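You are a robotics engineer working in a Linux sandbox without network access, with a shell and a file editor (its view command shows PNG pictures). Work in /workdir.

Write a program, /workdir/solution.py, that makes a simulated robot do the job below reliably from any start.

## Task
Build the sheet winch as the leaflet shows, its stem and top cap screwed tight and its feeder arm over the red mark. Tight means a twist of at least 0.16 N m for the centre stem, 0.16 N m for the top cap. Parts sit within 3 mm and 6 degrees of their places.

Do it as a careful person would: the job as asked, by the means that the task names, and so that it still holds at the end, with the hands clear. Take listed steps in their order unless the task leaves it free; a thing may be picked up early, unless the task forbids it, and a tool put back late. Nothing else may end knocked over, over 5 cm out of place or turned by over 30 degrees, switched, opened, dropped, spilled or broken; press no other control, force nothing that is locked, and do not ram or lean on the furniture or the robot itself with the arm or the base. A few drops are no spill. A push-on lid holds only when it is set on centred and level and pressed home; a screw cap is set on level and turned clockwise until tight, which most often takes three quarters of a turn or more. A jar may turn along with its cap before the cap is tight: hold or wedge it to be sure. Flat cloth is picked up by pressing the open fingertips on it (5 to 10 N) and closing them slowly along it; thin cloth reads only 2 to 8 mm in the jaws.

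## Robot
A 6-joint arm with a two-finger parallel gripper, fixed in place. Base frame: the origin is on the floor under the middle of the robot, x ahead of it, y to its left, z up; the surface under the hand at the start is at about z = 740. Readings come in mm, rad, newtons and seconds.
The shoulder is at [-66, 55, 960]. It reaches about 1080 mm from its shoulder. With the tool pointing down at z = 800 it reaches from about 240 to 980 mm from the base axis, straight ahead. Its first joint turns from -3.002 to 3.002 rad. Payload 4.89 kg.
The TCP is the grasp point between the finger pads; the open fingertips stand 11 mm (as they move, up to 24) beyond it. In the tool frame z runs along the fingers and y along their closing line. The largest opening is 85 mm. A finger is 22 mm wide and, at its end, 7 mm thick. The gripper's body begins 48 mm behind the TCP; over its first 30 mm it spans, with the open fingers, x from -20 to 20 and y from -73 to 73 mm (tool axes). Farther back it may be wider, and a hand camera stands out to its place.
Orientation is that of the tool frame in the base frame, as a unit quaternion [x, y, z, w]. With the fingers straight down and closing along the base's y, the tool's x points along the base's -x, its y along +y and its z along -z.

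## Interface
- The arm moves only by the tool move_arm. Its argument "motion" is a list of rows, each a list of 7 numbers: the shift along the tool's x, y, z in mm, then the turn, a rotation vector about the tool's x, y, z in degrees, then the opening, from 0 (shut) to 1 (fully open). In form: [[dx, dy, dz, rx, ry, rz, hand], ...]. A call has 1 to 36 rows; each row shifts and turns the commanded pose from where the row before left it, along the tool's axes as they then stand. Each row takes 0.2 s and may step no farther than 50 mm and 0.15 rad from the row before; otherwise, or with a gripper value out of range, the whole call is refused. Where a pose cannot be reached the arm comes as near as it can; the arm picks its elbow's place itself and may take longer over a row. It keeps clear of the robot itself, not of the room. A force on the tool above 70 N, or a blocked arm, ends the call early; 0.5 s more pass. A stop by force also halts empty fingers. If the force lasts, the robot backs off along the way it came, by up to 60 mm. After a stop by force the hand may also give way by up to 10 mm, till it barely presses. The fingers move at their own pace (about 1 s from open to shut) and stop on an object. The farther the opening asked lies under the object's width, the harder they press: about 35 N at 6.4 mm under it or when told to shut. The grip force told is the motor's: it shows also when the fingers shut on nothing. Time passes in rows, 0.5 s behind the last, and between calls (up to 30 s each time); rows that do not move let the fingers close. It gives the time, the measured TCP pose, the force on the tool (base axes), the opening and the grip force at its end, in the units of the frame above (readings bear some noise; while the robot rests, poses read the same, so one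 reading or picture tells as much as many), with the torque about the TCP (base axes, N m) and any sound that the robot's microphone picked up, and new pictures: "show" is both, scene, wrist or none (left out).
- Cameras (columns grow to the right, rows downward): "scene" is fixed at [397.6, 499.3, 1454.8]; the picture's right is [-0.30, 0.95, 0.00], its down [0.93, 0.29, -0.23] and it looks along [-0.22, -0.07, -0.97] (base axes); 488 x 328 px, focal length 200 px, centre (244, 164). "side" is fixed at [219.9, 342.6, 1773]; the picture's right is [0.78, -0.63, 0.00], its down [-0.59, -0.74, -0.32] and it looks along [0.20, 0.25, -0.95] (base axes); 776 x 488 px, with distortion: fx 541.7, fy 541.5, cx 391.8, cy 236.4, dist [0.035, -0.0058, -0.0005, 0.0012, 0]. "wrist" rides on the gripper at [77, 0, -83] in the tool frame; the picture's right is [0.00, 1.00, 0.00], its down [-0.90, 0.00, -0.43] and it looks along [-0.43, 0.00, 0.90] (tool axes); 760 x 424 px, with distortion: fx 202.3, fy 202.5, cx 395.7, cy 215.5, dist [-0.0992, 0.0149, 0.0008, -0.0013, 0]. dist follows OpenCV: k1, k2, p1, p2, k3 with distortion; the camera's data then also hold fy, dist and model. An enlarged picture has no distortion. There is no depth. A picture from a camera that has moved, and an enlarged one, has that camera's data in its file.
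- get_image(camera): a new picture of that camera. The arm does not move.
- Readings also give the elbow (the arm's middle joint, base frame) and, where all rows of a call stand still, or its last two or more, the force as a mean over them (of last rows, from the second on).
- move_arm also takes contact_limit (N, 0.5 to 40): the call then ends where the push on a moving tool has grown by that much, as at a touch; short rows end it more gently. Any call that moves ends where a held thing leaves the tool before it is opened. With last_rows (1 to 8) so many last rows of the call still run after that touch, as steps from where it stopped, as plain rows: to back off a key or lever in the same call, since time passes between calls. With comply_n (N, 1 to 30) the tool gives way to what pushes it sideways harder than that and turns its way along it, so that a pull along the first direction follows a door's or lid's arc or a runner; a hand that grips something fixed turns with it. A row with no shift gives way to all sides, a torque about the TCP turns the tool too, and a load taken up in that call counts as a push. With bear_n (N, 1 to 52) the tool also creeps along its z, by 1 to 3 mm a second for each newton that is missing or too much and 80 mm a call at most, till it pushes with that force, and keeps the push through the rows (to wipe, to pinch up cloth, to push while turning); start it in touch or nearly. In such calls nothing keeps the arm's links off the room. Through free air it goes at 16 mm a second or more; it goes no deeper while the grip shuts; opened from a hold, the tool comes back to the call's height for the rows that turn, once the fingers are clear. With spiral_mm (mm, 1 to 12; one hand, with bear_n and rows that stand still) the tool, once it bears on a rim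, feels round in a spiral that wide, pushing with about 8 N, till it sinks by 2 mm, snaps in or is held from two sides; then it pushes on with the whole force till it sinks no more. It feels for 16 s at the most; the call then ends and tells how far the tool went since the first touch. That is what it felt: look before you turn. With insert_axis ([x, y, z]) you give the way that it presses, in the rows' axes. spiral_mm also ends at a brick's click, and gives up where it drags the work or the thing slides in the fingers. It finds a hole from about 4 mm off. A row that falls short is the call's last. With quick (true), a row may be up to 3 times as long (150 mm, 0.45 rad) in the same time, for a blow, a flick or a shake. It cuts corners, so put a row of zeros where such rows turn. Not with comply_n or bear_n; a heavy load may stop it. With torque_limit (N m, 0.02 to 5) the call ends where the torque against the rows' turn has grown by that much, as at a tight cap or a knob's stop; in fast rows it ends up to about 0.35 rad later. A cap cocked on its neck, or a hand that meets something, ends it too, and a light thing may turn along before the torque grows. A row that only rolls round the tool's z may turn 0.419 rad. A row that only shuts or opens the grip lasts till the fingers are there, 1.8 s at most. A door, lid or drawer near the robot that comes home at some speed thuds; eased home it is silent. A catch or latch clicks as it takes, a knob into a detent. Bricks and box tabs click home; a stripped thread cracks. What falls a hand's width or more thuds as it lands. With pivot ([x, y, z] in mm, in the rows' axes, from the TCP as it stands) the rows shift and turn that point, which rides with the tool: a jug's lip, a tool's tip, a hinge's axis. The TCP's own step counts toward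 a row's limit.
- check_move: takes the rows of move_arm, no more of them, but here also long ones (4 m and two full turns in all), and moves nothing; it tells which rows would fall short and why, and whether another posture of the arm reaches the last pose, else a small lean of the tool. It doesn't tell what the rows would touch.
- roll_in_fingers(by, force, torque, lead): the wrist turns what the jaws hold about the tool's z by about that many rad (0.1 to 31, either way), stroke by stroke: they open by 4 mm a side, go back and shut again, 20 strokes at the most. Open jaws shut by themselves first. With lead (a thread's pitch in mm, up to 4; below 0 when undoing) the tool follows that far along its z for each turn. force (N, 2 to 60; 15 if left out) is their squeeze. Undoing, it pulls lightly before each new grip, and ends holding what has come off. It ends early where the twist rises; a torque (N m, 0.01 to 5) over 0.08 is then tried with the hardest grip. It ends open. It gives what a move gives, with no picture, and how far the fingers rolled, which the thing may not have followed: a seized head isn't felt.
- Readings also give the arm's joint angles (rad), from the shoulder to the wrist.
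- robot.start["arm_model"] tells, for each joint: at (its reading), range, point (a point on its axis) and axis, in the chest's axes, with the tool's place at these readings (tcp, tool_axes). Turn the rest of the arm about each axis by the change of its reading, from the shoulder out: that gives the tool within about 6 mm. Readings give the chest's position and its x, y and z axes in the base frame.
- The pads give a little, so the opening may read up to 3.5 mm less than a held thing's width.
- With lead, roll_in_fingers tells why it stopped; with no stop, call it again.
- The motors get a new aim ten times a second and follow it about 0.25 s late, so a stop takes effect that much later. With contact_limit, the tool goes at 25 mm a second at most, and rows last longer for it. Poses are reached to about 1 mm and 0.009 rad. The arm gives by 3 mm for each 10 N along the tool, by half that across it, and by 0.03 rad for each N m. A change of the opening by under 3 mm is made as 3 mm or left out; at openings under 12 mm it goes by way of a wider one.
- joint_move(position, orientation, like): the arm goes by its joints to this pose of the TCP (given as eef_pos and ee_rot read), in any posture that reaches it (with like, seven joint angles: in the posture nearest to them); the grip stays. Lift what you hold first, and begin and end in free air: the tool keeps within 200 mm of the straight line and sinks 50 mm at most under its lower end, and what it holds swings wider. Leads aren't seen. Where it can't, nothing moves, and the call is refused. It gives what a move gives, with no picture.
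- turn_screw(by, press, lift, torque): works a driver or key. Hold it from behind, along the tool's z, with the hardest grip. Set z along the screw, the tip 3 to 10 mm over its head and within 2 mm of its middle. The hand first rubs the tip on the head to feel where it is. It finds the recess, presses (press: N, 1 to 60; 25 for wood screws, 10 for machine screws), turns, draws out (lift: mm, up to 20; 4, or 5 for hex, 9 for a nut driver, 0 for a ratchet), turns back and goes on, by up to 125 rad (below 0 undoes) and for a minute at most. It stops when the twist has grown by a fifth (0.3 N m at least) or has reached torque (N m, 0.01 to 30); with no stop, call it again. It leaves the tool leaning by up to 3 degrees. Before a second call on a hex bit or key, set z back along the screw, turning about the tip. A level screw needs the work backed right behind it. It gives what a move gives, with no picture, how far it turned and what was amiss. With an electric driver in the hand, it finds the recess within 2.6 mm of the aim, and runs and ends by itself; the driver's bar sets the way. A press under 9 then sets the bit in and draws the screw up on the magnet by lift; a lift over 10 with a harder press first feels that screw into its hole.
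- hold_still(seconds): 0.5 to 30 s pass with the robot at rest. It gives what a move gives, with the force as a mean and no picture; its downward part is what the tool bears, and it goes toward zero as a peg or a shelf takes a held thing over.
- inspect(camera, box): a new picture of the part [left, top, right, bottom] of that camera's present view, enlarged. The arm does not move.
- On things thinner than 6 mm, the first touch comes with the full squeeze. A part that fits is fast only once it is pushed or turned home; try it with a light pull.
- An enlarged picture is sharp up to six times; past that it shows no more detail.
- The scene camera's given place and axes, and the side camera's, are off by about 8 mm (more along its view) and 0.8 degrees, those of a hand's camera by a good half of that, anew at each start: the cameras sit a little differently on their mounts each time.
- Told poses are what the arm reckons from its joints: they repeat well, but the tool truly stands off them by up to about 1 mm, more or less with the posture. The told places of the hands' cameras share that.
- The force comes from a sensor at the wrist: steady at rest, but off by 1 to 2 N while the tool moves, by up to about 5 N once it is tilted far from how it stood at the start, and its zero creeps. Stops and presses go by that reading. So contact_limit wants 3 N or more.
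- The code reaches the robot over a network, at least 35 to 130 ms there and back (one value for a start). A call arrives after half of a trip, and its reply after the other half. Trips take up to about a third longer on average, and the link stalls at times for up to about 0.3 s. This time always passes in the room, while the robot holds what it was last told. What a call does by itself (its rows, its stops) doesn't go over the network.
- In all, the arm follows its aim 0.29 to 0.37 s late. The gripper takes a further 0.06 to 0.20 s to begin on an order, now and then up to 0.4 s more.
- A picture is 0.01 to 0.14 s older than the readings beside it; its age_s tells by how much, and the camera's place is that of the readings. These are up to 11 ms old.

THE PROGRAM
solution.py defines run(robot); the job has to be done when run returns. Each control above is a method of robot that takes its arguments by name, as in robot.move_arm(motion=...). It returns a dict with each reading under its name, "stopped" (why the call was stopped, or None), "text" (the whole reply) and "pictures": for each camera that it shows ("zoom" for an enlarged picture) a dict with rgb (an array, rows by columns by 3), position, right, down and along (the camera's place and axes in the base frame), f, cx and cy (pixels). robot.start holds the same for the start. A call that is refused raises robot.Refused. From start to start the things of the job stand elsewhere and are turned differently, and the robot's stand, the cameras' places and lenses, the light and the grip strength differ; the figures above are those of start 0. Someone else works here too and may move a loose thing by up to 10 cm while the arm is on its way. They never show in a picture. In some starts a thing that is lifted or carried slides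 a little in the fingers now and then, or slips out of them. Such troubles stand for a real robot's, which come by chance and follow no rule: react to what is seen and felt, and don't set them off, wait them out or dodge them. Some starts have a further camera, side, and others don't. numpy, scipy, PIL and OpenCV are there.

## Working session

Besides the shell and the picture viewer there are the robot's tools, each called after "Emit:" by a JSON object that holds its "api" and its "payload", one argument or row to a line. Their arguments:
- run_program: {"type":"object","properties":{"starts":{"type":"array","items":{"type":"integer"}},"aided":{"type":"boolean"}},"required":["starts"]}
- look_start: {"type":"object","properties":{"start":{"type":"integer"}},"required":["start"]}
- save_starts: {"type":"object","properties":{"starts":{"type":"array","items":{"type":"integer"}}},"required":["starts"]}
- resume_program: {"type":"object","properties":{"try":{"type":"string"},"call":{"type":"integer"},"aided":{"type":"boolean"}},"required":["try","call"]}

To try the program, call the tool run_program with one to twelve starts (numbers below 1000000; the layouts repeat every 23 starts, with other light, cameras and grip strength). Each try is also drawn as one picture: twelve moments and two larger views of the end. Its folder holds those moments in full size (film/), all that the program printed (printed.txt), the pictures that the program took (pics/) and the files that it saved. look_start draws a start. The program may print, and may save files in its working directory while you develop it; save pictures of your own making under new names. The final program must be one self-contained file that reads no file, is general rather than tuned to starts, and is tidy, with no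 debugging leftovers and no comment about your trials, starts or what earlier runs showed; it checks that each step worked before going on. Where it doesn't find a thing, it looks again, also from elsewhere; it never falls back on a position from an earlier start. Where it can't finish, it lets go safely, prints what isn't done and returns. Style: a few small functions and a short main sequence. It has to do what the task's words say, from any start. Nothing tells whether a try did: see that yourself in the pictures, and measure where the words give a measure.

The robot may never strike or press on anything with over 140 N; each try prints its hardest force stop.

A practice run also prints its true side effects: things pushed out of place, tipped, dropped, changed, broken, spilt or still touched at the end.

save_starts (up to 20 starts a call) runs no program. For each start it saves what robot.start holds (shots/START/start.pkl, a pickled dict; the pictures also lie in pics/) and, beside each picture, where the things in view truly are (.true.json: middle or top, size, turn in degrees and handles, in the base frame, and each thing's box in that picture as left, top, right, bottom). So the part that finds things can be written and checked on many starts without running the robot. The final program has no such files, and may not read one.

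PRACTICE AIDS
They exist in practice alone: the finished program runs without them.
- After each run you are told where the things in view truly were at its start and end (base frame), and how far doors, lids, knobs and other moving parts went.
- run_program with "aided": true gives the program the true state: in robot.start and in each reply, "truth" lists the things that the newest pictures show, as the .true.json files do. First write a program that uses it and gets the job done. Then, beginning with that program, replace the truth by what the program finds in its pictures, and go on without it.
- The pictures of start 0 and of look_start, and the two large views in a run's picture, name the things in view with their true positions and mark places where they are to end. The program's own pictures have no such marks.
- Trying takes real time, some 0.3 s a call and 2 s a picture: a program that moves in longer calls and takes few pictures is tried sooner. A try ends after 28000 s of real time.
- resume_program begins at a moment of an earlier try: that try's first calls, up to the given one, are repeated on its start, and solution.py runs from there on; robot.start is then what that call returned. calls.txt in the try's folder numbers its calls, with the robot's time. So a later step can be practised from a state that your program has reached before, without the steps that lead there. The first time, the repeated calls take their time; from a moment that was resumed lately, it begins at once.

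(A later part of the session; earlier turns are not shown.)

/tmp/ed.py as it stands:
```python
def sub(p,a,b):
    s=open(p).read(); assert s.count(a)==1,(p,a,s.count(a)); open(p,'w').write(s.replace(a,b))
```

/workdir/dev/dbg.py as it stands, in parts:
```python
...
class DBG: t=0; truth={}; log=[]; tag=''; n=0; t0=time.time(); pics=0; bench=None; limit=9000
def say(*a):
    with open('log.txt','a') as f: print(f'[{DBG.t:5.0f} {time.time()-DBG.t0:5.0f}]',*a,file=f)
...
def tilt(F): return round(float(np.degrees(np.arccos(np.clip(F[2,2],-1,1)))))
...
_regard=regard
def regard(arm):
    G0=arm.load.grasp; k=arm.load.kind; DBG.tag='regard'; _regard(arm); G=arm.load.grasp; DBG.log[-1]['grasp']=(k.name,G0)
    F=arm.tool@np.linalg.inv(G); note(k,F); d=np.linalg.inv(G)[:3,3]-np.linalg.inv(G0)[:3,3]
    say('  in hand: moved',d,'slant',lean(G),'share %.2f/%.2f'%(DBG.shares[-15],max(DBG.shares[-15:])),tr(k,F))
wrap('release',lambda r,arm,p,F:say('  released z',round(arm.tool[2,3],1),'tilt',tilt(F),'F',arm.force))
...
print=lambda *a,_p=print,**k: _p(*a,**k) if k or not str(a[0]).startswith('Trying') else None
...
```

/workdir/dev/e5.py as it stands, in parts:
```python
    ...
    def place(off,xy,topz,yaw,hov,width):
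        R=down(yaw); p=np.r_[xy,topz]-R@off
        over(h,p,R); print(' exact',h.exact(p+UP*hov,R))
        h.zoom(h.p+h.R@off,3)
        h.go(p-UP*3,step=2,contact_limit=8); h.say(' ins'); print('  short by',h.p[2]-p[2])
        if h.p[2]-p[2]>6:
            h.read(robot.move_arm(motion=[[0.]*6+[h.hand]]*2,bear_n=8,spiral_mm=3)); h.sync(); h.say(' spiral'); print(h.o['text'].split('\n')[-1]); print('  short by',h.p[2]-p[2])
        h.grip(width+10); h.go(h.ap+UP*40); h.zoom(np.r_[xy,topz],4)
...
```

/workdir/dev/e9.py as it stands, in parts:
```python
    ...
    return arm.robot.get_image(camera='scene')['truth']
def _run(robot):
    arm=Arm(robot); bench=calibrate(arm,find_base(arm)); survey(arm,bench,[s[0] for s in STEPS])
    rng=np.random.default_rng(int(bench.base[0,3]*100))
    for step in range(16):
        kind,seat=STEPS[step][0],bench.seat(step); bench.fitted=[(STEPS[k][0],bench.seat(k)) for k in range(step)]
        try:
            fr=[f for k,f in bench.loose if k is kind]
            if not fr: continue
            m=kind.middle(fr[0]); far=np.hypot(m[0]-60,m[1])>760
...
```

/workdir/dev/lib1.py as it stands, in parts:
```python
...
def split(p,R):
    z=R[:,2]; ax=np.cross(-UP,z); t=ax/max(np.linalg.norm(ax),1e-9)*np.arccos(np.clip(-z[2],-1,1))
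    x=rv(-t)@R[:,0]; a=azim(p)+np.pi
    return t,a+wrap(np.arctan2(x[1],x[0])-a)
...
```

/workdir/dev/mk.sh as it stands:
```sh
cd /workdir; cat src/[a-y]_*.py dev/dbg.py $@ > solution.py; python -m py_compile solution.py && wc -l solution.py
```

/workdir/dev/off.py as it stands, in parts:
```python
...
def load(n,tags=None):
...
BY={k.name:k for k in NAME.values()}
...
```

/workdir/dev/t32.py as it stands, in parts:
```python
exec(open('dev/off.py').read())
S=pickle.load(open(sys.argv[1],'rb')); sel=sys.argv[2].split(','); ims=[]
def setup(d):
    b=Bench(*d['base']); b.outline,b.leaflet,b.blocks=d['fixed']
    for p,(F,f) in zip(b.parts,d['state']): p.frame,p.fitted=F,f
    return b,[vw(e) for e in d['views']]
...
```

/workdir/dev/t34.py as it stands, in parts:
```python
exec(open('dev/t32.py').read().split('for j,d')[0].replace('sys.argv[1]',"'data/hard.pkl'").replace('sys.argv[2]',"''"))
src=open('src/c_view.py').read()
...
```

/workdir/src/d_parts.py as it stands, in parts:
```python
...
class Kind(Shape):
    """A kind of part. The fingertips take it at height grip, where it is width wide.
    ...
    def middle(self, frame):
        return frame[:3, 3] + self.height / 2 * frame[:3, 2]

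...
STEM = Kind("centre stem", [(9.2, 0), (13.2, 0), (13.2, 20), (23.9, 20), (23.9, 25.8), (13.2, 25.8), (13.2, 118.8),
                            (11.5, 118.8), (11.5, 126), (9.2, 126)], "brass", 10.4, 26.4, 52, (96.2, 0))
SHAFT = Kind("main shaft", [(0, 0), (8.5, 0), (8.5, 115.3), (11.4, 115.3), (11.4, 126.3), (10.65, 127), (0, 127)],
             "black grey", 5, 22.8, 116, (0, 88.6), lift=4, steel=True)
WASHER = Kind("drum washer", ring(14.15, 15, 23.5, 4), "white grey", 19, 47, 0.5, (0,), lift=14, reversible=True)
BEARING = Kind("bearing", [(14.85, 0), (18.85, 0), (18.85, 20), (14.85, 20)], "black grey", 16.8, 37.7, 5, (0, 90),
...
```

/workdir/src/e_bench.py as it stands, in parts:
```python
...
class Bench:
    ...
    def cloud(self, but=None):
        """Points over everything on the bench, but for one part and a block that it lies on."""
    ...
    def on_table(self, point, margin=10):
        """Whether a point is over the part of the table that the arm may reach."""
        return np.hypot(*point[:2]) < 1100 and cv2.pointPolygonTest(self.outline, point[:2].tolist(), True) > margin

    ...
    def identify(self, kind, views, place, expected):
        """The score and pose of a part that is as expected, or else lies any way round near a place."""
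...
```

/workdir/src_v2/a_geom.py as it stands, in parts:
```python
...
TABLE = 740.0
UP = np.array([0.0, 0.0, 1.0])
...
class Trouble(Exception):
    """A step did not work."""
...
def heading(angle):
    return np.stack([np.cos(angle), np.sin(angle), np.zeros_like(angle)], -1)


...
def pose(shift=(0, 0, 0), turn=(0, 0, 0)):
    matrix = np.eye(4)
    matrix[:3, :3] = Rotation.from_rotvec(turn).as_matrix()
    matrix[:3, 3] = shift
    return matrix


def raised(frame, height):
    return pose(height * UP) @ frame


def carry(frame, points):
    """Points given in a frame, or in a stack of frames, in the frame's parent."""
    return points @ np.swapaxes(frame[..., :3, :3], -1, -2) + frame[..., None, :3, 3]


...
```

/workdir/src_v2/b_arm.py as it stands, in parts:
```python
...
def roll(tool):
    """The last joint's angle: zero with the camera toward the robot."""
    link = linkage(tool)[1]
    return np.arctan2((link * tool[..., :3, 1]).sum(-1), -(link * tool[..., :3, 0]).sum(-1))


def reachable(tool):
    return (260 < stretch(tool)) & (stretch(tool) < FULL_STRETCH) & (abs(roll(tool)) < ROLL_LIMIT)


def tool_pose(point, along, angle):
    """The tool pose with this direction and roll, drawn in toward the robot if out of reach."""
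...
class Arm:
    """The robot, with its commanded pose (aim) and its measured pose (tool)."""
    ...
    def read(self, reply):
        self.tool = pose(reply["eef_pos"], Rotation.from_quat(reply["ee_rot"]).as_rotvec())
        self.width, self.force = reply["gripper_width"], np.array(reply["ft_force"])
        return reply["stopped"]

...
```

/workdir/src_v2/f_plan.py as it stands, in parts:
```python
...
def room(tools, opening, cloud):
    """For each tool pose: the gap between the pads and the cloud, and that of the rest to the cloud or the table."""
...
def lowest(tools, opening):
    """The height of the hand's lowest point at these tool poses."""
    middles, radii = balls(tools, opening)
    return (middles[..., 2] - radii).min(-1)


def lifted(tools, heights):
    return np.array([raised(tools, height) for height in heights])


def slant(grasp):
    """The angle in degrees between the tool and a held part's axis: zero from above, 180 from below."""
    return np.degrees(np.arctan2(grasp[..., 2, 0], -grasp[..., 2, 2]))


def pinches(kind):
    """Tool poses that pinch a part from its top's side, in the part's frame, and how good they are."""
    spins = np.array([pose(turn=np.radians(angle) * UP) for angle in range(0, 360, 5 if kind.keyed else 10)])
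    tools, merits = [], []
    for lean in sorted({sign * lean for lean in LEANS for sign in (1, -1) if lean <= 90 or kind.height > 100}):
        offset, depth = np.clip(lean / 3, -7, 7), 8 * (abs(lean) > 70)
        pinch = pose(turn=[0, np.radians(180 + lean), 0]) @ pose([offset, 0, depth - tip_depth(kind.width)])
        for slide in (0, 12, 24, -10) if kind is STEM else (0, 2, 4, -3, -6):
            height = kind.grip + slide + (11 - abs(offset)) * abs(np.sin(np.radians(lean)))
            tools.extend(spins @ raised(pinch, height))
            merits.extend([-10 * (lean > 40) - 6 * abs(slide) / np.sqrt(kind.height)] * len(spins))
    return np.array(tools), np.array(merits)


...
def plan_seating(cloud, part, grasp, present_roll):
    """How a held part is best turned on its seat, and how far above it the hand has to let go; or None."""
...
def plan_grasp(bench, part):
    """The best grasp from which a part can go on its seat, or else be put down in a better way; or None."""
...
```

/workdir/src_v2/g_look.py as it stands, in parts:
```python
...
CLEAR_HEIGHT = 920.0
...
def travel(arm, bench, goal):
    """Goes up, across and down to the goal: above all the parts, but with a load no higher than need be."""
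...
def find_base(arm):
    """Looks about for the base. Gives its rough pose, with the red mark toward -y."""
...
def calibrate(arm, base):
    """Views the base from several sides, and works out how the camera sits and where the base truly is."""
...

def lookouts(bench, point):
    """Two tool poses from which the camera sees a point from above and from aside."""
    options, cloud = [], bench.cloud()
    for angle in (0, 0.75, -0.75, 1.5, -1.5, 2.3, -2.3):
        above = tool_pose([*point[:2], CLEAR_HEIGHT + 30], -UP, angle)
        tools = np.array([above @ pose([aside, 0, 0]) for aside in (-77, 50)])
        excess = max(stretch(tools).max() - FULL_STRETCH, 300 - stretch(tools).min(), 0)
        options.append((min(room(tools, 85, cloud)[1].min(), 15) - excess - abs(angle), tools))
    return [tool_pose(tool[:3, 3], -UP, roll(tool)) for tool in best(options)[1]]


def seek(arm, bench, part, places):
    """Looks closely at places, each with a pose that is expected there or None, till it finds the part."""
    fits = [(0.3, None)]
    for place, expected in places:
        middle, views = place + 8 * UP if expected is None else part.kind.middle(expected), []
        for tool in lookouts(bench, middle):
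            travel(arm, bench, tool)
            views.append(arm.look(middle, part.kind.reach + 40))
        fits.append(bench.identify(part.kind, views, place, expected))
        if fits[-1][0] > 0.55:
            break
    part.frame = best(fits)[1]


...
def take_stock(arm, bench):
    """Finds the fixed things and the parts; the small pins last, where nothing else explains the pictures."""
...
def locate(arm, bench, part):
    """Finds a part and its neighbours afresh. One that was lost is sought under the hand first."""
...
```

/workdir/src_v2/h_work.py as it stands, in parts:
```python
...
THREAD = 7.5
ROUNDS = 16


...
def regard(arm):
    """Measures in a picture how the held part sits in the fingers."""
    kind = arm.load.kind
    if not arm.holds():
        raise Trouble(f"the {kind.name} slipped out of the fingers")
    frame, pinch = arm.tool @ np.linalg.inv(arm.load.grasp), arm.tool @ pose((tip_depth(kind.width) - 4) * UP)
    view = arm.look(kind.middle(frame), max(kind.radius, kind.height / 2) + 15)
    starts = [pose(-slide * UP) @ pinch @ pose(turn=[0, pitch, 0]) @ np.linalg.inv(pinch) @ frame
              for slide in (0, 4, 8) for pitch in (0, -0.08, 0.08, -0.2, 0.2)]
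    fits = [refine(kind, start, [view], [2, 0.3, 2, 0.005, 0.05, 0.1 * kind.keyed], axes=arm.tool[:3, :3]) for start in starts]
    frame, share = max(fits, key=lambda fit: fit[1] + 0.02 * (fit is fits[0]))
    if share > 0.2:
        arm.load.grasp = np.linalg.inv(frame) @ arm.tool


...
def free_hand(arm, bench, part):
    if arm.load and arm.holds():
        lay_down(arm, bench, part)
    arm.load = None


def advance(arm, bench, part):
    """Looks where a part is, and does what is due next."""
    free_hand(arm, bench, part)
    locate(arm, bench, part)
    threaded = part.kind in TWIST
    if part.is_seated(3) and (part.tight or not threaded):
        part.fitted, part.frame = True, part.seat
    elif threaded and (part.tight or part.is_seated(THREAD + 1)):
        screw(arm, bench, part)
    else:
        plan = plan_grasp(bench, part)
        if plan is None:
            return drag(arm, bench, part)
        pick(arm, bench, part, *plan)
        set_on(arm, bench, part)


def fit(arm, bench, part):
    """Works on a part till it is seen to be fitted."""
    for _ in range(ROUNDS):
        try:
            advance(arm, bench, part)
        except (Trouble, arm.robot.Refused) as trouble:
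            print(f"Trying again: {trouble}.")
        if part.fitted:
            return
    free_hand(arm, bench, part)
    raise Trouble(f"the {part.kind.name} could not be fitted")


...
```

```bash
cd /workdir && pkill -f t32.py; cat > /tmp/a.py <<'E'
exec(open('dev/t32.py').read().split('for j,d')[0].replace('sys.argv[1]',"'data/hard.pkl'").replace('sys.argv[2]',"''"))
for j in (63,64,65,66): print(S[j]['ident'][1])
import cProfile
for j in (63,47):
    d=S[j]; b,V=setup(d); kn,place,exp,*_=d['ident']
    pr=cProfile.Profile(); pr.enable(); print(b.identify(BY[kn],V,place,exp)[0]); pr.disable()
    import pstats,io; o=io.StringIO(); pstats.Stats(pr,stream=o).sort_stats('cumtime').print_stats(16); print('\n'.join(l[:130] for l in o.getvalue().split('\n')[6:24]))
E
OMP_NUM_THREADS=1 timeout 400 python /tmp/a.py; grep -n "ident drum any" runs/018_start2/log.txt | cut -c1-150
```

```text
[481.52 566.08 763.  ]
[532.33 607.66 740.  ]
[481.5  502.44 747.  ]
[481.52 566.08 891.  ]
0.15935026961986465
        1    0.001    0.001   39.719   39.719 /workdir/src/e_bench.py:167(identify)
        2    1.375    0.687   32.811   16.405 /workdir/src/e_bench.py:129(guesses)
     1447    0.248    0.000   20.564    0.014 /workdir/src/c_view.py:189(fit)
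     4341    0.367    0.000   19.360    0.004 /workdir/src/c_view.py:182(correlate)
     4341   18.425    0.004   18.425    0.004 {filter2D}
     1499    0.215    0.000   13.784    0.009 {built-in method builtins.sum}
     4341    0.058    0.000   13.569    0.003 /workdir/src/c_view.py:192(<genexpr>)
     2155    1.125    0.001    8.340    0.004 /workdir/src/c_view.py:101(edges)
       52    0.003    0.000    6.641    0.128 /workdir/src/e_bench.py:111(score)
       47    0.001    0.000    6.287    0.134 /workdir/src/e_bench.py:153(appraise)
       52    0.180    0.003    6.179    0.119 /workdir/src/c_view.py:132(refine)
     3703    2.221    0.001    5.856    0.002 /workdir/src/c_view.py:97(in_sight)
2544/1257    0.005    0.000    3.382    0.003 {built-in method builtins.max}
        7    0.000    0.000    3.380    0.483 /workdir/src/e_bench.py:237(best)
     4438    2.747    0.001    3.328    0.001 /workdir/src/c_view.py:89(contains)
        4    0.000    0.000    2.931    0.733 /workdir/src/e_bench.py:158(polish)


0.18534448975297543
        1    0.002    0.002   55.570   55.570 /workdir/src/e_bench.py:167(identify)
        2    2.607    1.303   39.784   19.892 /workdir/src/e_bench.py:129(guesses)
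     3660    0.290    0.000   20.725    0.006 /workdir/src/c_view.py:189(fit)
    10980    0.410    0.000   19.131    0.002 /workdir/src/c_view.py:182(correlate)
    10980   18.034    0.002   18.034    0.002 {filter2D}
     5828    1.453    0.000   16.525    0.003 /workdir/src/c_view.py:101(edges)
      157    0.006    0.000   14.850    0.095 /workdir/src/e_bench.py:111(score)
      152    0.002    0.000   14.718    0.097 /workdir/src/e_bench.py:153(appraise)
     3817    0.181    0.000   14.450    0.004 {built-in method builtins.sum}
      157    0.405    0.003   14.295    0.091 /workdir/src/c_view.py:132(refine)
    10980    0.060    0.000   14.269    0.001 /workdir/src/c_view.py:192(<genexpr>)
     9737    2.464    0.000   12.705    0.001 /workdir/src/c_view.py:97(in_sight)
7776/1311    0.012    0.000   12.267    0.009 {built-in method builtins.max}
       11    0.000    0.000   12.265    1.115 /workdir/src/e_bench.py:237(best)
        4    0.000    0.000   11.915    2.979 /workdir/src/e_bench.py:158(polish)
      129    0.001    0.000   11.910    0.092 /workdir/src/e_bench.py:161(<genexpr>)


132:[ 1019  1576]   ident drum any [648. 533. 740.] 0.38 tilt 1 true-est [3.8 3.5 0.6] tilt 7 yaw 35.0 z [739.0, 862.0] (48s)
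135:[ 1112  1833]   ident drum any [647. 535. 740.] 0.43 tilt 2 true-est [ 2.7  2.6 -0.5] tilt 7 yaw 35.0 z [739.0, 862.0] (97s)
136:[ 1147  1911]   ident drum any [532. 608. 740.] 0.05 tilt 104 true-est [125.2 -58.1  12.2] tilt 7 yaw 35.0 z [739.0, 862.0] (50s)
137:[ 1181  2013]   ident drum any [418. 566. 747.] 0.06 tilt 136 true-est [196.6 -17.7   9.9] tilt 7 yaw 35.0 z [739.0, 862.0] (75s)
138:[ 1216  2108]   ident drum any [482. 630. 747.] 0.07 tilt 110 true-est [111.9 -78.1  16.8] tilt 7 yaw 35.0 z [739.0, 862.0] (73s)
139:[ 1251  2178]   ident drum any [482. 502. 747.] 0.06 tilt 110 true-est [188.    0.8   9.5] tilt 7 yaw 35.0 z [739.0, 862.0] (40s)
140:[ 1287  2287]   ident drum any [545. 566. 747.] 0.27 tilt 1 true-est [2.1 2.9 1.1] tilt 7 yaw 35.0 z [739.0, 862.0] (81s)
141:[ 1321  2716]   ident drum any [482. 566. 891.] 0.29 tilt 2 true-est [-0.6  3.4  4.4] tilt 7 yaw 35.0 z [739.0, 862.0] (404s)
142:[ 1356  2835]   ident drum any [482. 566. 861.] 0.24 tilt 2 true-est [-0.7  4.1  4.5] tilt 7 yaw 35.0 z [739.0, 862.0] (94s)
143:[ 1391  2934]   ident drum any [482. 566. 831.] 0.19 tilt 1 true-est [-1.1  5.   4.9] tilt 7 yaw 35.0 z [739.0, 862.0] (73s)
144:[ 1426  3034]   ident drum any [482. 566. 801.] 0.13 tilt 1 true-est [0.2 4.9 5.4] tilt 7 yaw 35.0 z [739.0, 862.0] (73s)
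145:[ 1461  3147]   ident drum any [482. 566. 771.] 0.04 tilt 105 true-est [172.3 -33.7  -3.6] tilt 7 yaw 35.0 z [739.0, 862.0] (90s)
147:[ 1519  3311]   ident drum any [647. 533. 740.] 0.25 tilt 0 true-est [4.4 4.1 5.8] tilt 7 yaw 35.0 z [739.0, 862.0] (101s)
148:[ 1554  3385]   ident drum any [438. 608. 740.] 0.07 tilt 110 true-est [190.2 -89.    3.9] tilt 7 yaw 35.0 z [739.0, 862.0] (49s)
150:[ 1612  3487]   ident drum any [648. 537. 740.] 0.26 tilt 1 true-est [4.3 4.3 5.5] tilt 7 yaw 35.0 z [739.0, 862.0] (41s)
151:[ 1644  3573]   ident drum any [621. 520. 740.] 0.47 tilt 0 true-est [ 3.7  3.5 -1. ] tilt 7 yaw 35.0 z [739.0, 862.0] (64s)
152:[ 1677  3664]   ident drum any [447. 597. 740.] 0.05 tilt 104 true-est [178.4 -45.3   5.4] tilt 7 yaw 35.0 z [739.0, 862.0] (56s)/workdir/src/c_view.py:191: RuntimeWarning: invalid value encountered in divide
  across = -doubled((pieces[:, 1] - pieces[:, 0])[:, :2]) * shares[:, None] / shares.sum()
```

```bash
cd /workdir && python - <<'E'
exec(open('/tmp/ed.py').read())
sub('src/c_view.py','shares[:, None] / shares.sum()','shares[:, None] / max(shares.sum(), 1e-9)')
sub('src/g_look.py','''def lookouts(bench, point):
    """Two tool poses from which the camera sees a point from above and from aside."""''','''def lookouts(bench, point, top=TABLE):
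    """Two tool poses from which the camera sees a point from above and from aside, well over this height."""''')
sub('src/g_look.py','tool_pose([*point[:2], CLEAR_HEIGHT + 30], -UP, angle)','tool_pose([*point[:2], max(CLEAR_HEIGHT, top + 15) + 30], -UP, angle)')
sub('src/g_look.py','for tool in lookouts(bench, middle):','for tool in lookouts(bench, middle, place[2] + part.kind.height):')
sub('src/g_look.py','fits = [(0.3, None)]','fits = [(0.28, None)]')
sub('src/g_look.py','if fits[-1][0] > 0.55:','if fits[-1][0] > 0.52:')
sub('src/d_parts.py','''SHAFT = Kind("main shaft", [(0, 0), (8.5, 0), (8.5, 115.3), (11.4, 115.3), (11.4, 126.3), (10.65, 127), (0, 127)],
             "black grey", 5, 22.8, 116, (0, 88.6), lift=4, steel=True)
''','''SHAFT, SHANK = (Kind("main shaft", [(0, 0), (8.5, 0), (8.5, 115.3), (11.4, 115.3), (11.4, 126.3), (10.65, 127), (0, 127)],
                     "black grey", 5, width, grip, (0, 88.6), lift=4, steel=True)
                for width, grip in ((22.8, 116), (17, 68)))
''')
sub('src/f_plan.py','(0, 12, 24, -10) if kind is STEM else','(0, 12, 24, -10) if kind in (STEM, SHANK) else')
sub('src/h_work.py','''    else:
        plan = plan_grasp(bench, part)
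''','''    else:
        if part.kind in (SHAFT, SHANK):  # Lifted by its head, a lying shaft would swing in the fingers.
            part.kind = SHAFT if part.frame[2, 2] > 0.8 else SHANK
        plan = plan_grasp(bench, part)
''')
sub('src/h_work.py','''              for slide in (0, 4, 8) for pitch in (0, -0.08, 0.08, -0.2, 0.2)]''','''              for slide in (0, 4, 8) for pitch in pitches]''')
sub('src/h_work.py','''    starts = [pose(-slide''','''    pitches = np.r_[0, -0.08, 0.08, np.outer(np.arange(0.2, 0.8 if kind.height > 100 else 0.3, 0.12), (-1, 1)).ravel()]
    starts = [pose(-slide''')
sub('src/b_arm.py','''        self.width, self.force = reply["gripper_width"], np.array(reply["ft_force"])''','''        self.width, self.force, self.time = reply["gripper_width"], np.array(reply["ft_force"]), reply["time"]''')
sub('src/h_work.py','''    for _ in range(ROUNDS):
        try:''','''    deadline = arm.time + PATIENCE
    for _ in range(ROUNDS):
        try:''')
sub('src/h_work.py','''        if part.fitted:
            return
''','''        if part.fitted:
            return
        if arm.time > deadline:
            break
''')
sub('src/h_work.py','ROUNDS = 16\n','ROUNDS = 24\nPATIENCE = 1500.0\n')
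sub('dev/dbg.py',"'share %.2f/%.2f'%(DBG.shares[-15],max(DBG.shares[-15:]))","'share %.2f/%.2f'%(DBG.shares[n0],max(DBG.shares[n0:]))")
sub('dev/dbg.py',"DBG.tag='regard'; _regard(arm)","DBG.tag='regard'; n0=len(DBG.shares); _regard(arm)")
E
cat > dev/e11.py <<'E'

# ---- tumbling: the part is let go tilted over a free place, then taken again till it could be seated
DBG.limit=2300
SETS={375:[10,5,14],481:[14,11,15],339:[5,13,10],410:[15,13,7],304:[11,14,8],444:[13,15,5],590:[10,2,14],589:[10,2,14],480:[14,11,15],305:[11,14,8],340:[5,13,10],409:[15,13,7],445:[13,15,5]}
class Done(Exception): pass
_set_on=set_on
RNG=np.random.default_rng(int(time.time()*1000)%100000)
def set_on(arm,bench,part):
    kind=part.kind; plan=plan_seating(bench.cloud(),part,arm.load.grasp,roll(arm.aim))
    if not plan: raise Trouble('another way')
    travel(arm,bench,raised(plan[0]@arm.load.grasp,part.entry+15)); regard(arm); say('  READY',kind.name)
    G=arm.load.grasp; cloud=bench.cloud(); tree=cKDTree(cloud[:,:2])
    for _ in range(3000):
        spot=carry(bench.base,np.array([[RNG.uniform(-350,350),RNG.uniform(-200,100),0]]))[0]
        if not bench.on_table(spot,130) or tree.query(spot[:2])[0]<kind.reach+25-_/100: continue
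        lean=RNG.uniform(50,85); along=np.sin(np.radians(lean))*heading(np.array(RNG.uniform(0,6.3)))-np.cos(np.radians(lean))*UP
        T=tool_pose(spot+100*UP,along,RNG.uniform(-2.5,2.5)); F=T@np.linalg.inv(G)
        if tilt(F)<(85 if abs(slant(G))>15 else 70): continue
        T=raised(T,max(TABLE+RNG.uniform(10,50)-carry(F,kind.cloud)[:,2].min(),TABLE+10-lowest(T,85)))
        if reachable(lifted(T,(0,100))).all() and np.minimum(*room(lifted(T,(0,30,60)),85,cloud)).min()>10: break
    else: raise SystemError('no tumble')
    travel(arm,bench,T); arm.grip(85); arm.load=None; say('  TUMBLED at',kind.middle(T@np.linalg.inv(G)),'tilt',tilt(T@np.linalg.inv(G))); part.bumps=part.bumps[:0]
    raise Done()
def _run(robot):
    arm=Arm(robot); bench=calibrate(arm,find_base(arm)); take_stock(arm,bench)
    ks=SETS[min(SETS,key=lambda x:abs(x-bench.base[0,3]))]
    for k in ks*9:
        part=bench.parts[k]; say('==',k,part.kind.name)
        for rep in range(3):
            for _ in range(7):
                try: advance(arm,bench,part)
                except Done: break
                except (Trouble,robot.Refused) as t:
                    if 'not found' in str(t): break
            else: say('GAVE UP',part.kind.name); break
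        free_hand(arm,bench,part)
        try: locate(arm,bench,part)
        except Trouble: pass
E
sed -i "s/^def _run(robot):/def _run2(robot):/" dev/e11.py; echo "_run=_run2" >> dev/e11.py; sh dev/mk.sh dev/e11.py; cat dev/t26.py | head -20; OMP_NUM_THREADS=1 timeout 500 python dev/t26.py 2>&1 | tail -14 | cut -c1-200
```

```text
1531 solution.py
# plans for the start layouts
exec(open('dev/off.py').read())
for n in sys.argv[1:]:
    L=runlog(n); b=runbench(L); b.outline,b.leaflet,b.blocks,K=pickle.load(open(f'data/bench_{n}.pkl','rb'))
    for name,F in K:
        p=[p for p in b.missing() if p.kind.name==name][0]; p.frame=F
    out=[]
    for p in b.parts:
        t=time.time(); r=plan_grasp(b,p)
        if r is None: out.append(f'{p.kind.name}:NONE')
        else:
            G=p.kind.grasp(p.frame,r[0]); s=plan_seating(b.cloud(but=p),p,G,0)
            out.append(f'{p.kind.name[-4:]}:{slant(G):.0f}/{r[1]-p.kind.width:.0f}/{s[1] if s else None}({time.time()-t:.0f})')
        p.frame,p.fitted=p.seat,True
    print(n,' '.join(out),flush=True)
```

Emit:
{"api": "run_program", "payload": {
  "starts": [0,1,3,4,5,7],
  "aided": true
}}

```text
start 0: the program ran to its end; ended at 1073 s after 257 calls; force stops 0; side effects: none; picture: runs/019_start0/film.png
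truly, at the start (base frame, mm): gear pin middle [430.0, 892.0, 754.0], turned -103.0 degrees; winch gear middle [230.0, 557.0, 747.0], turned -134.0 degrees; gear pin middle [352.0, 534.0, 754.0], turned 144.0 degrees; winch gear middle [322.0, 776.0, 747.0], turned -45.0 degrees; main shaft middle [266.0, 921.0, 807.0], turned -36.0 degrees; drum washer middle [243.0, 729.0, 756.0], turned -36.0 degrees; roller bearing middle [179.0, 837.0, 750.0], turned -171.0 degrees; roller bearing middle [191.0, 621.0, 750.0], turned 74.0 degrees; bearing spacer middle [96.0, 905.0, 746.0], turned 125.0 degrees; ribbed drum middle [615.0, 323.0, 795.0], turned -33.0 degrees; lower jaw middle [501.0, 470.0, 744.0], turned -175.0 degrees; stripper ring middle [644.0, 524.0, 743.0], turned -140.0 degrees; upper jaw middle [481.0, 818.0, 745.0], turned -38.0 degrees; feeder arm middle [379.0, 400.0, 744.0], turned 132.0 degrees; centre stem middle [245.0, 812.0, 760.0], turned 145.0 degrees; top cap middle [310.0, 495.0, 749.0], turned -178.0 degrees
truly, at the end (base frame, mm): gear pin middle [430.0, 892.0, 754.0], turned -103.0 degrees; winch gear middle [230.0, 557.0, 747.0], turned -134.0 degrees; gear pin middle [352.0, 534.0, 754.0], turned 144.0 degrees; winch gear middle [322.0, 776.0, 747.0], turned -45.0 degrees; main shaft middle [266.0, 921.0, 807.0], turned -36.0 degrees; drum washer middle [243.0, 729.0, 756.0], turned -36.0 degrees; roller bearing middle [179.0, 837.0, 750.0], turned -171.0 degrees; roller bearing middle [191.0, 621.0, 750.0], turned 74.0 degrees; bearing spacer middle [96.0, 905.0, 746.0], turned 125.0 degrees; ribbed drum middle [45.0, 718.0, 777.0], turned -48.0 degrees; lower jaw middle [501.0, 470.0, 744.0], turned -175.0 degrees; stripper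 ring middle [644.0, 524.0, 743.0], turned -140.0 degrees; upper jaw middle [481.0, 818.0, 745.0], turned -38.0 degrees; feeder arm middle [379.0, 400.0, 744.0], turned 132.0 degrees; centre stem middle [265.0, 802.0, 760.0], turned -62.0 degrees; top cap middle [310.0, 495.0, 749.0], turned -178.0 degrees
arm.look(middle, part.kind.reach + 40))
                 ~~~~~~~~^^^^^^^^^^^^^^^^^^^^^^^^^^^^^^
  File "solution.py", line 1422, in _l
    if time.time()-DBG.t0>DBG.limit: raise SystemError('out of time')
                                     ^^^^^^^^^^^^^^^^^^^^^^^^^^^^^^^^
SystemError: out of time

end 0

start 1: the program ran to its end; ended at 1321 s after 450 calls; force stops 0; side effects: none; picture: runs/019_start1/film.png
truly, at the start (base frame, mm): gear pin middle [432.0, 598.0, 754.0], turned 60.0 degrees; winch gear middle [309.0, 403.0, 747.0], turned 104.0 degrees; gear pin middle [309.0, 605.0, 754.0], turned -97.0 degrees; winch gear middle [370.0, 441.0, 747.0], turned 71.0 degrees; main shaft middle [347.0, 770.0, 807.0], turned -69.0 degrees; drum washer middle [341.0, 545.0, 756.0], turned -37.0 degrees; roller bearing middle [250.0, 699.0, 750.0], turned -46.0 degrees; roller bearing middle [265.0, 578.0, 750.0], turned -56.0 degrees; bearing spacer middle [198.0, 554.0, 746.0], turned 49.0 degrees; ribbed drum middle [908.0, 442.0, 795.0], turned -15.0 degrees; lower jaw middle [658.0, 303.0, 744.0], turned -153.0 degrees; stripper ring middle [587.0, 210.0, 743.0], turned 91.0 degrees; upper jaw middle [474.0, 283.0, 745.0], turned -75.0 degrees; feeder arm middle [597.0, 560.0, 744.0], turned 7.0 degrees; centre stem middle [353.0, 917.0, 760.0], turned -37.0 degrees; top cap middle [431.0, 366.0, 749.0], turned 49.0 degrees
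truly, at the end (base frame, mm): gear pin middle [432.0, 598.0, 754.0], turned 60.0 degrees; winch gear middle [309.0, 403.0, 747.0], turned 104.0 degrees; gear pin middle [309.0, 605.0, 754.0], turned -97.0 degrees; winch gear middle [370.0, 441.0, 747.0], turned 71.0 degrees; main shaft middle [347.0, 770.0, 807.0], turned -69.0 degrees; drum washer middle [341.0, 545.0, 756.0], turned -37.0 degrees; roller bearing middle [250.0, 699.0, 750.0], turned -46.0 degrees; roller bearing middle [265.0, 578.0, 750.0], turned -56.0 degrees; bearing spacer middle [190.0, 548.0, 746.0], turned 43.0 degrees; ribbed drum middle [908.0, 442.0, 795.0], turned -15.0 degrees; lower jaw middle [540.0, 393.0, 749.0], turned -89.0 degrees; stripper ring middle [587.0, 210.0, 743.0], turned 91.0 degrees; upper jaw middle [475.0, 283.0, 745.0], turned -75.0 degrees; feeder arm middle [205.0, 521.0, 744.0], turned -155.0 degrees; centre stem middle [353.0, 917.0, 760.0], turned -37.0 degrees; top cap middle [896.0, -87.0, 762.0], turned 115.0 degrees
survey
    views += [arm.look(near, 175), arm.look(far, 175)]
              ~~~~~~~~^^^^^^^^^^^
  File "solution.py", line 1422, in _l
    if time.time()-DBG.t0>DBG.limit: raise SystemError('out of time')
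                                     ^^^^^^^^^^^^^^^^^^^^^^^^^^^^^^^^
SystemError: out of time

end 0

start 3: the program ran to its end; ended at 1130 s after 389 calls; force stops 0; side effects: none; picture: runs/019_start3/film.png
truly, at the start (base frame, mm): gear pin middle [518.0, 464.0, 754.0], turned -133.0 degrees; winch gear middle [259.0, 939.0, 747.0], turned -18.0 degrees; gear pin middle [287.0, 794.0, 754.0], turned -76.0 degrees; winch gear middle [177.0, 485.0, 747.0], turned 35.0 degrees; main shaft middle [192.0, 696.0, 807.0], turned -50.0 degrees; drum washer middle [174.0, 575.0, 756.0], turned -70.0 degrees; roller bearing middle [95.0, 549.0, 750.0], turned 62.0 degrees; roller bearing middle [6.0, 624.0, 750.0], turned 127.0 degrees; bearing spacer middle [485.0, 557.0, 746.0], turned -28.0 degrees; ribbed drum middle [719.0, 317.0, 795.0], turned -140.0 degrees; lower jaw middle [583.0, 207.0, 744.0], turned 100.0 degrees; stripper ring middle [570.0, 58.0, 743.0], turned -148.0 degrees; upper jaw middle [498.0, 322.0, 745.0], turned 76.0 degrees; feeder arm middle [251.0, 516.0, 748.0], turned -120.0 degrees; centre stem middle [69.0, 860.0, 760.0], turned -65.0 degrees; top cap middle [361.0, 672.0, 749.0], turned -33.0 degrees
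truly, at the end (base frame, mm): gear pin middle [518.0, 464.0, 754.0], turned -133.0 degrees; winch gear middle [259.0, 939.0, 747.0], turned -18.0 degrees; gear pin middle [287.0, 794.0, 754.0], turned -76.0 degrees; winch gear middle [177.0, 485.0, 747.0], turned 35.0 degrees; main shaft middle [199.0, 275.0, 750.0], turned 6.0 degrees; drum washer middle [174.0, 575.0, 756.0], turned -70.0 degrees; roller bearing middle [95.0, 549.0, 750.0], turned 62.0 degrees; roller bearing middle [6.0, 624.0, 750.0], turned 127.0 degrees; bearing spacer middle [485.0, 557.0, 746.0], turned -28.0 degrees; ribbed drum middle [429.0, 224.0, 777.0], turned -40.0 degrees; lower jaw middle [583.0, 207.0, 744.0], turned 100.0 degrees; stripper ring middle [570.0, 58.0, 743.0], turned -148.0 degrees; upper jaw middle [245.0, 254.0, 745.0], turned 27.0 degrees; feeder arm middle [251.0, 516.0, 748.0], turned -120.0 degrees; centre stem middle [69.0, 860.0, 760.0], turned -65.0 degrees; top cap middle [361.0, 672.0, 749.0], turned -33.0 degrees
ame = arm.look(middle, 140), 85, None
                                    ~~~~~~~~^^^^^^^^^^^^^
  File "solution.py", line 1422, in _l
    if time.time()-DBG.t0>DBG.limit: raise SystemError('out of time')
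                                     ^^^^^^^^^^^^^^^^^^^^^^^^^^^^^^^^
SystemError: out of time

end 0

start 4: the program ran to its end; ended at 1379 s after 584 calls; force stops 0; side effects: sheet cap on the floor; picture: runs/019_start4/film.png
truly, at the start (base frame, mm): gear pin middle [574.0, 576.0, 754.0], turned -103.0 degrees; winch gear middle [571.0, 379.0, 747.0], turned 121.0 degrees; gear pin middle [208.0, 747.0, 754.0], turned 18.0 degrees; winch gear middle [322.0, 631.0, 747.0], turned -28.0 degrees; main shaft middle [371.0, 771.0, 807.0], turned -57.0 degrees; drum washer middle [238.0, 617.0, 756.0], turned -10.0 degrees; roller bearing middle [158.0, 478.0, 750.0], turned -115.0 degrees; roller bearing middle [511.0, 643.0, 750.0], turned -26.0 degrees; bearing spacer middle [116.0, 656.0, 746.0], turned 146.0 degrees; ribbed drum middle [723.0, 283.0, 795.0], turned 50.0 degrees; lower jaw middle [536.0, 130.0, 744.0], turned 16.0 degrees; stripper ring middle [676.0, 118.0, 743.0], turned -121.0 degrees; upper jaw middle [260.0, 407.0, 745.0], turned -45.0 degrees; feeder arm middle [481.0, 342.0, 744.0], turned -159.0 degrees; centre stem middle [123.0, 772.0, 760.0], turned -91.0 degrees; top cap middle [743.0, 412.0, 749.0], turned -171.0 degrees
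truly, at the end (base frame, mm): gear pin middle [574.0, 576.0, 754.0], turned -103.0 degrees; winch gear middle [571.0, 379.0, 747.0], turned 121.0 degrees; gear pin middle [208.0, 747.0, 754.0], turned 18.0 degrees; winch gear middle [322.0, 631.0, 747.0], turned -28.0 degrees; main shaft middle [371.0, 771.0, 807.0], turned -57.0 degrees; drum washer middle [238.0, 617.0, 756.0], turned -10.0 degrees; roller bearing middle [306.0, 399.0, 750.0], turned 131.0 degrees; roller bearing middle [511.0, 643.0, 750.0], turned -26.0 degrees; bearing spacer middle [116.0, 656.0, 746.0], turned 146.0 degrees; ribbed drum middle [723.0, 283.0, 795.0], turned 50.0 degrees; lower jaw middle [536.0, 130.0, 744.0], turned 16.0 degrees; stripper ring middle [676.0, 118.0, 743.0], turned -121.0 degrees; upper jaw middle [63.0, 622.0, 745.0], turned -50.0 degrees; feeder arm middle [481.0, 342.0, 744.0], turned -159.0 degrees; centre stem middle [123.0, 772.0, 760.0], turned -91.0 degrees; top cap middle [-463.0, 1396.0, 22.0], turned 109.0 degrees
arm.look(middle, part.kind.reach + 40))
                 ~~~~~~~~^^^^^^^^^^^^^^^^^^^^^^^^^^^^^^
  File "solution.py", line 1422, in _l
    if time.time()-DBG.t0>DBG.limit: raise SystemError('out of time')
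                                     ^^^^^^^^^^^^^^^^^^^^^^^^^^^^^^^^
SystemError: out of time

end 0

start 5: the program ran to its end; ended at 1309 s after 505 calls; force stops 0; side effects: none; picture: runs/019_start5/film.png
truly, at the start (base frame, mm): gear pin middle [455.0, 597.0, 754.0], turned -99.0 degrees; winch gear middle [208.0, 983.0, 747.0], turned 121.0 degrees; gear pin middle [265.0, 777.0, 754.0], turned -93.0 degrees; winch gear middle [5.0, 869.0, 747.0], turned 134.0 degrees; main shaft middle [252.0, 890.0, 807.0], turned -50.0 degrees; drum washer middle [232.0, 703.0, 756.0], turned -42.0 degrees; roller bearing middle [45.0, 790.0, 750.0], turned -41.0 degrees; roller bearing middle [81.0, 515.0, 750.0], turned -52.0 degrees; bearing spacer middle [110.0, 664.0, 746.0], turned 155.0 degrees; ribbed drum middle [629.0, 455.0, 795.0], turned 111.0 degrees; lower jaw middle [398.0, 293.0, 744.0], turned -2.0 degrees; stripper ring middle [538.0, 233.0, 743.0], turned -6.0 degrees; upper jaw middle [263.0, 419.0, 745.0], turned 28.0 degrees; feeder arm middle [518.0, 389.0, 744.0], turned -59.0 degrees; centre stem middle [13.0, 953.0, 760.0], turned -130.0 degrees; top cap middle [436.0, 689.0, 749.0], turned -66.0 degrees
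truly, at the end (base frame, mm): gear pin middle [455.0, 597.0, 754.0], turned -99.0 degrees; winch gear middle [208.0, 983.0, 747.0], turned 121.0 degrees; gear pin middle [265.0, 777.0, 754.0], turned -93.0 degrees; winch gear middle [5.0, 869.0, 747.0], turned 134.0 degrees; main shaft middle [252.0, 890.0, 807.0], turned -50.0 degrees; drum washer middle [232.0, 703.0, 756.0], turned -42.0 degrees; roller bearing middle [45.0, 790.0, 750.0], turned -41.0 degrees; roller bearing middle [81.0, 515.0, 750.0], turned -52.0 degrees; bearing spacer middle [154.0, 667.0, 746.0], turned 129.0 degrees; ribbed drum middle [629.0, 455.0, 795.0], turned 111.0 degrees; lower jaw middle [304.0, 603.0, 766.0], turned 13.0 degrees; stripper ring middle [538.0, 233.0, 743.0], turned -6.0 degrees; upper jaw middle [263.0, 419.0, 745.0], turned 28.0 degrees; feeder arm middle [411.0, 303.0, 744.0], turned 11.0 degrees; centre stem middle [13.0, 953.0, 760.0], turned -130.0 degrees; top cap middle [436.0, 689.0, 749.0], turned -66.0 degrees
arm.look(middle, part.kind.reach + 40))
                 ~~~~~~~~^^^^^^^^^^^^^^^^^^^^^^^^^^^^^^
  File "solution.py", line 1422, in _l
    if time.time()-DBG.t0>DBG.limit: raise SystemError('out of time')
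                                     ^^^^^^^^^^^^^^^^^^^^^^^^^^^^^^^^
SystemError: out of time

end 0

start 7: the program ran to its end; ended at 805 s after 438 calls; force stops 0; side effects: none; picture: runs/019_start7/film.png
truly, at the start (base frame, mm): gear pin middle [485.0, 656.0, 754.0], turned -155.0 degrees; winch gear middle [307.0, 443.0, 747.0], turned -44.0 degrees; gear pin middle [256.0, 400.0, 754.0], turned -52.0 degrees; winch gear middle [142.0, 438.0, 747.0], turned 59.0 degrees; main shaft middle [355.0, 720.0, 807.0], turned -44.0 degrees; drum washer middle [263.0, 522.0, 756.0], turned -54.0 degrees; roller bearing middle [111.0, 740.0, 750.0], turned -55.0 degrees; roller bearing middle [358.0, 907.0, 750.0], turned -84.0 degrees; bearing spacer middle [434.0, 754.0, 746.0], turned -151.0 degrees; ribbed drum middle [836.0, 328.0, 795.0], turned -116.0 degrees; lower jaw middle [582.0, 138.0, 744.0], turned 6.0 degrees; stripper ring middle [545.0, 299.0, 743.0], turned -55.0 degrees; upper jaw middle [369.0, 340.0, 745.0], turned 6.0 degrees; feeder arm middle [473.0, 234.0, 744.0], turned 64.0 degrees; centre stem middle [312.0, 544.0, 760.0], turned 25.0 degrees; top cap middle [608.0, 474.0, 749.0], turned -88.0 degrees
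truly, at the end (base frame, mm): gear pin middle [485.0, 656.0, 754.0], turned -155.0 degrees; winch gear middle [308.0, 450.0, 747.0], turned -51.0 degrees; gear pin middle [256.0, 400.0, 754.0], turned -52.0 degrees; winch gear middle [142.0, 438.0, 747.0], turned 59.0 degrees; main shaft middle [248.0, 664.0, 750.0], turned 150.0 degrees; drum washer middle [263.0, 522.0, 756.0], turned -54.0 degrees; roller bearing middle [111.0, 740.0, 750.0], turned -55.0 degrees; roller bearing middle [358.0, 907.0, 750.0], turned -84.0 degrees; bearing spacer middle [434.0, 754.0, 746.0], turned -151.0 degrees; ribbed drum middle [836.0, 328.0, 795.0], turned -116.0 degrees; lower jaw middle [582.0, 138.0, 744.0], turned 6.0 degrees; stripper ring middle [545.0, 299.0, 743.0], turned -55.0 degrees; upper jaw middle [149.0, 529.0, 745.0], turned 51.0 degrees; feeder arm middle [472.0, 232.0, 744.0], turned 63.0 degrees; centre stem middle [312.0, 544.0, 760.0], turned 25.0 degrees; top cap middle [555.0, 465.0, 755.0], turned -36.0 degrees
end 0
```

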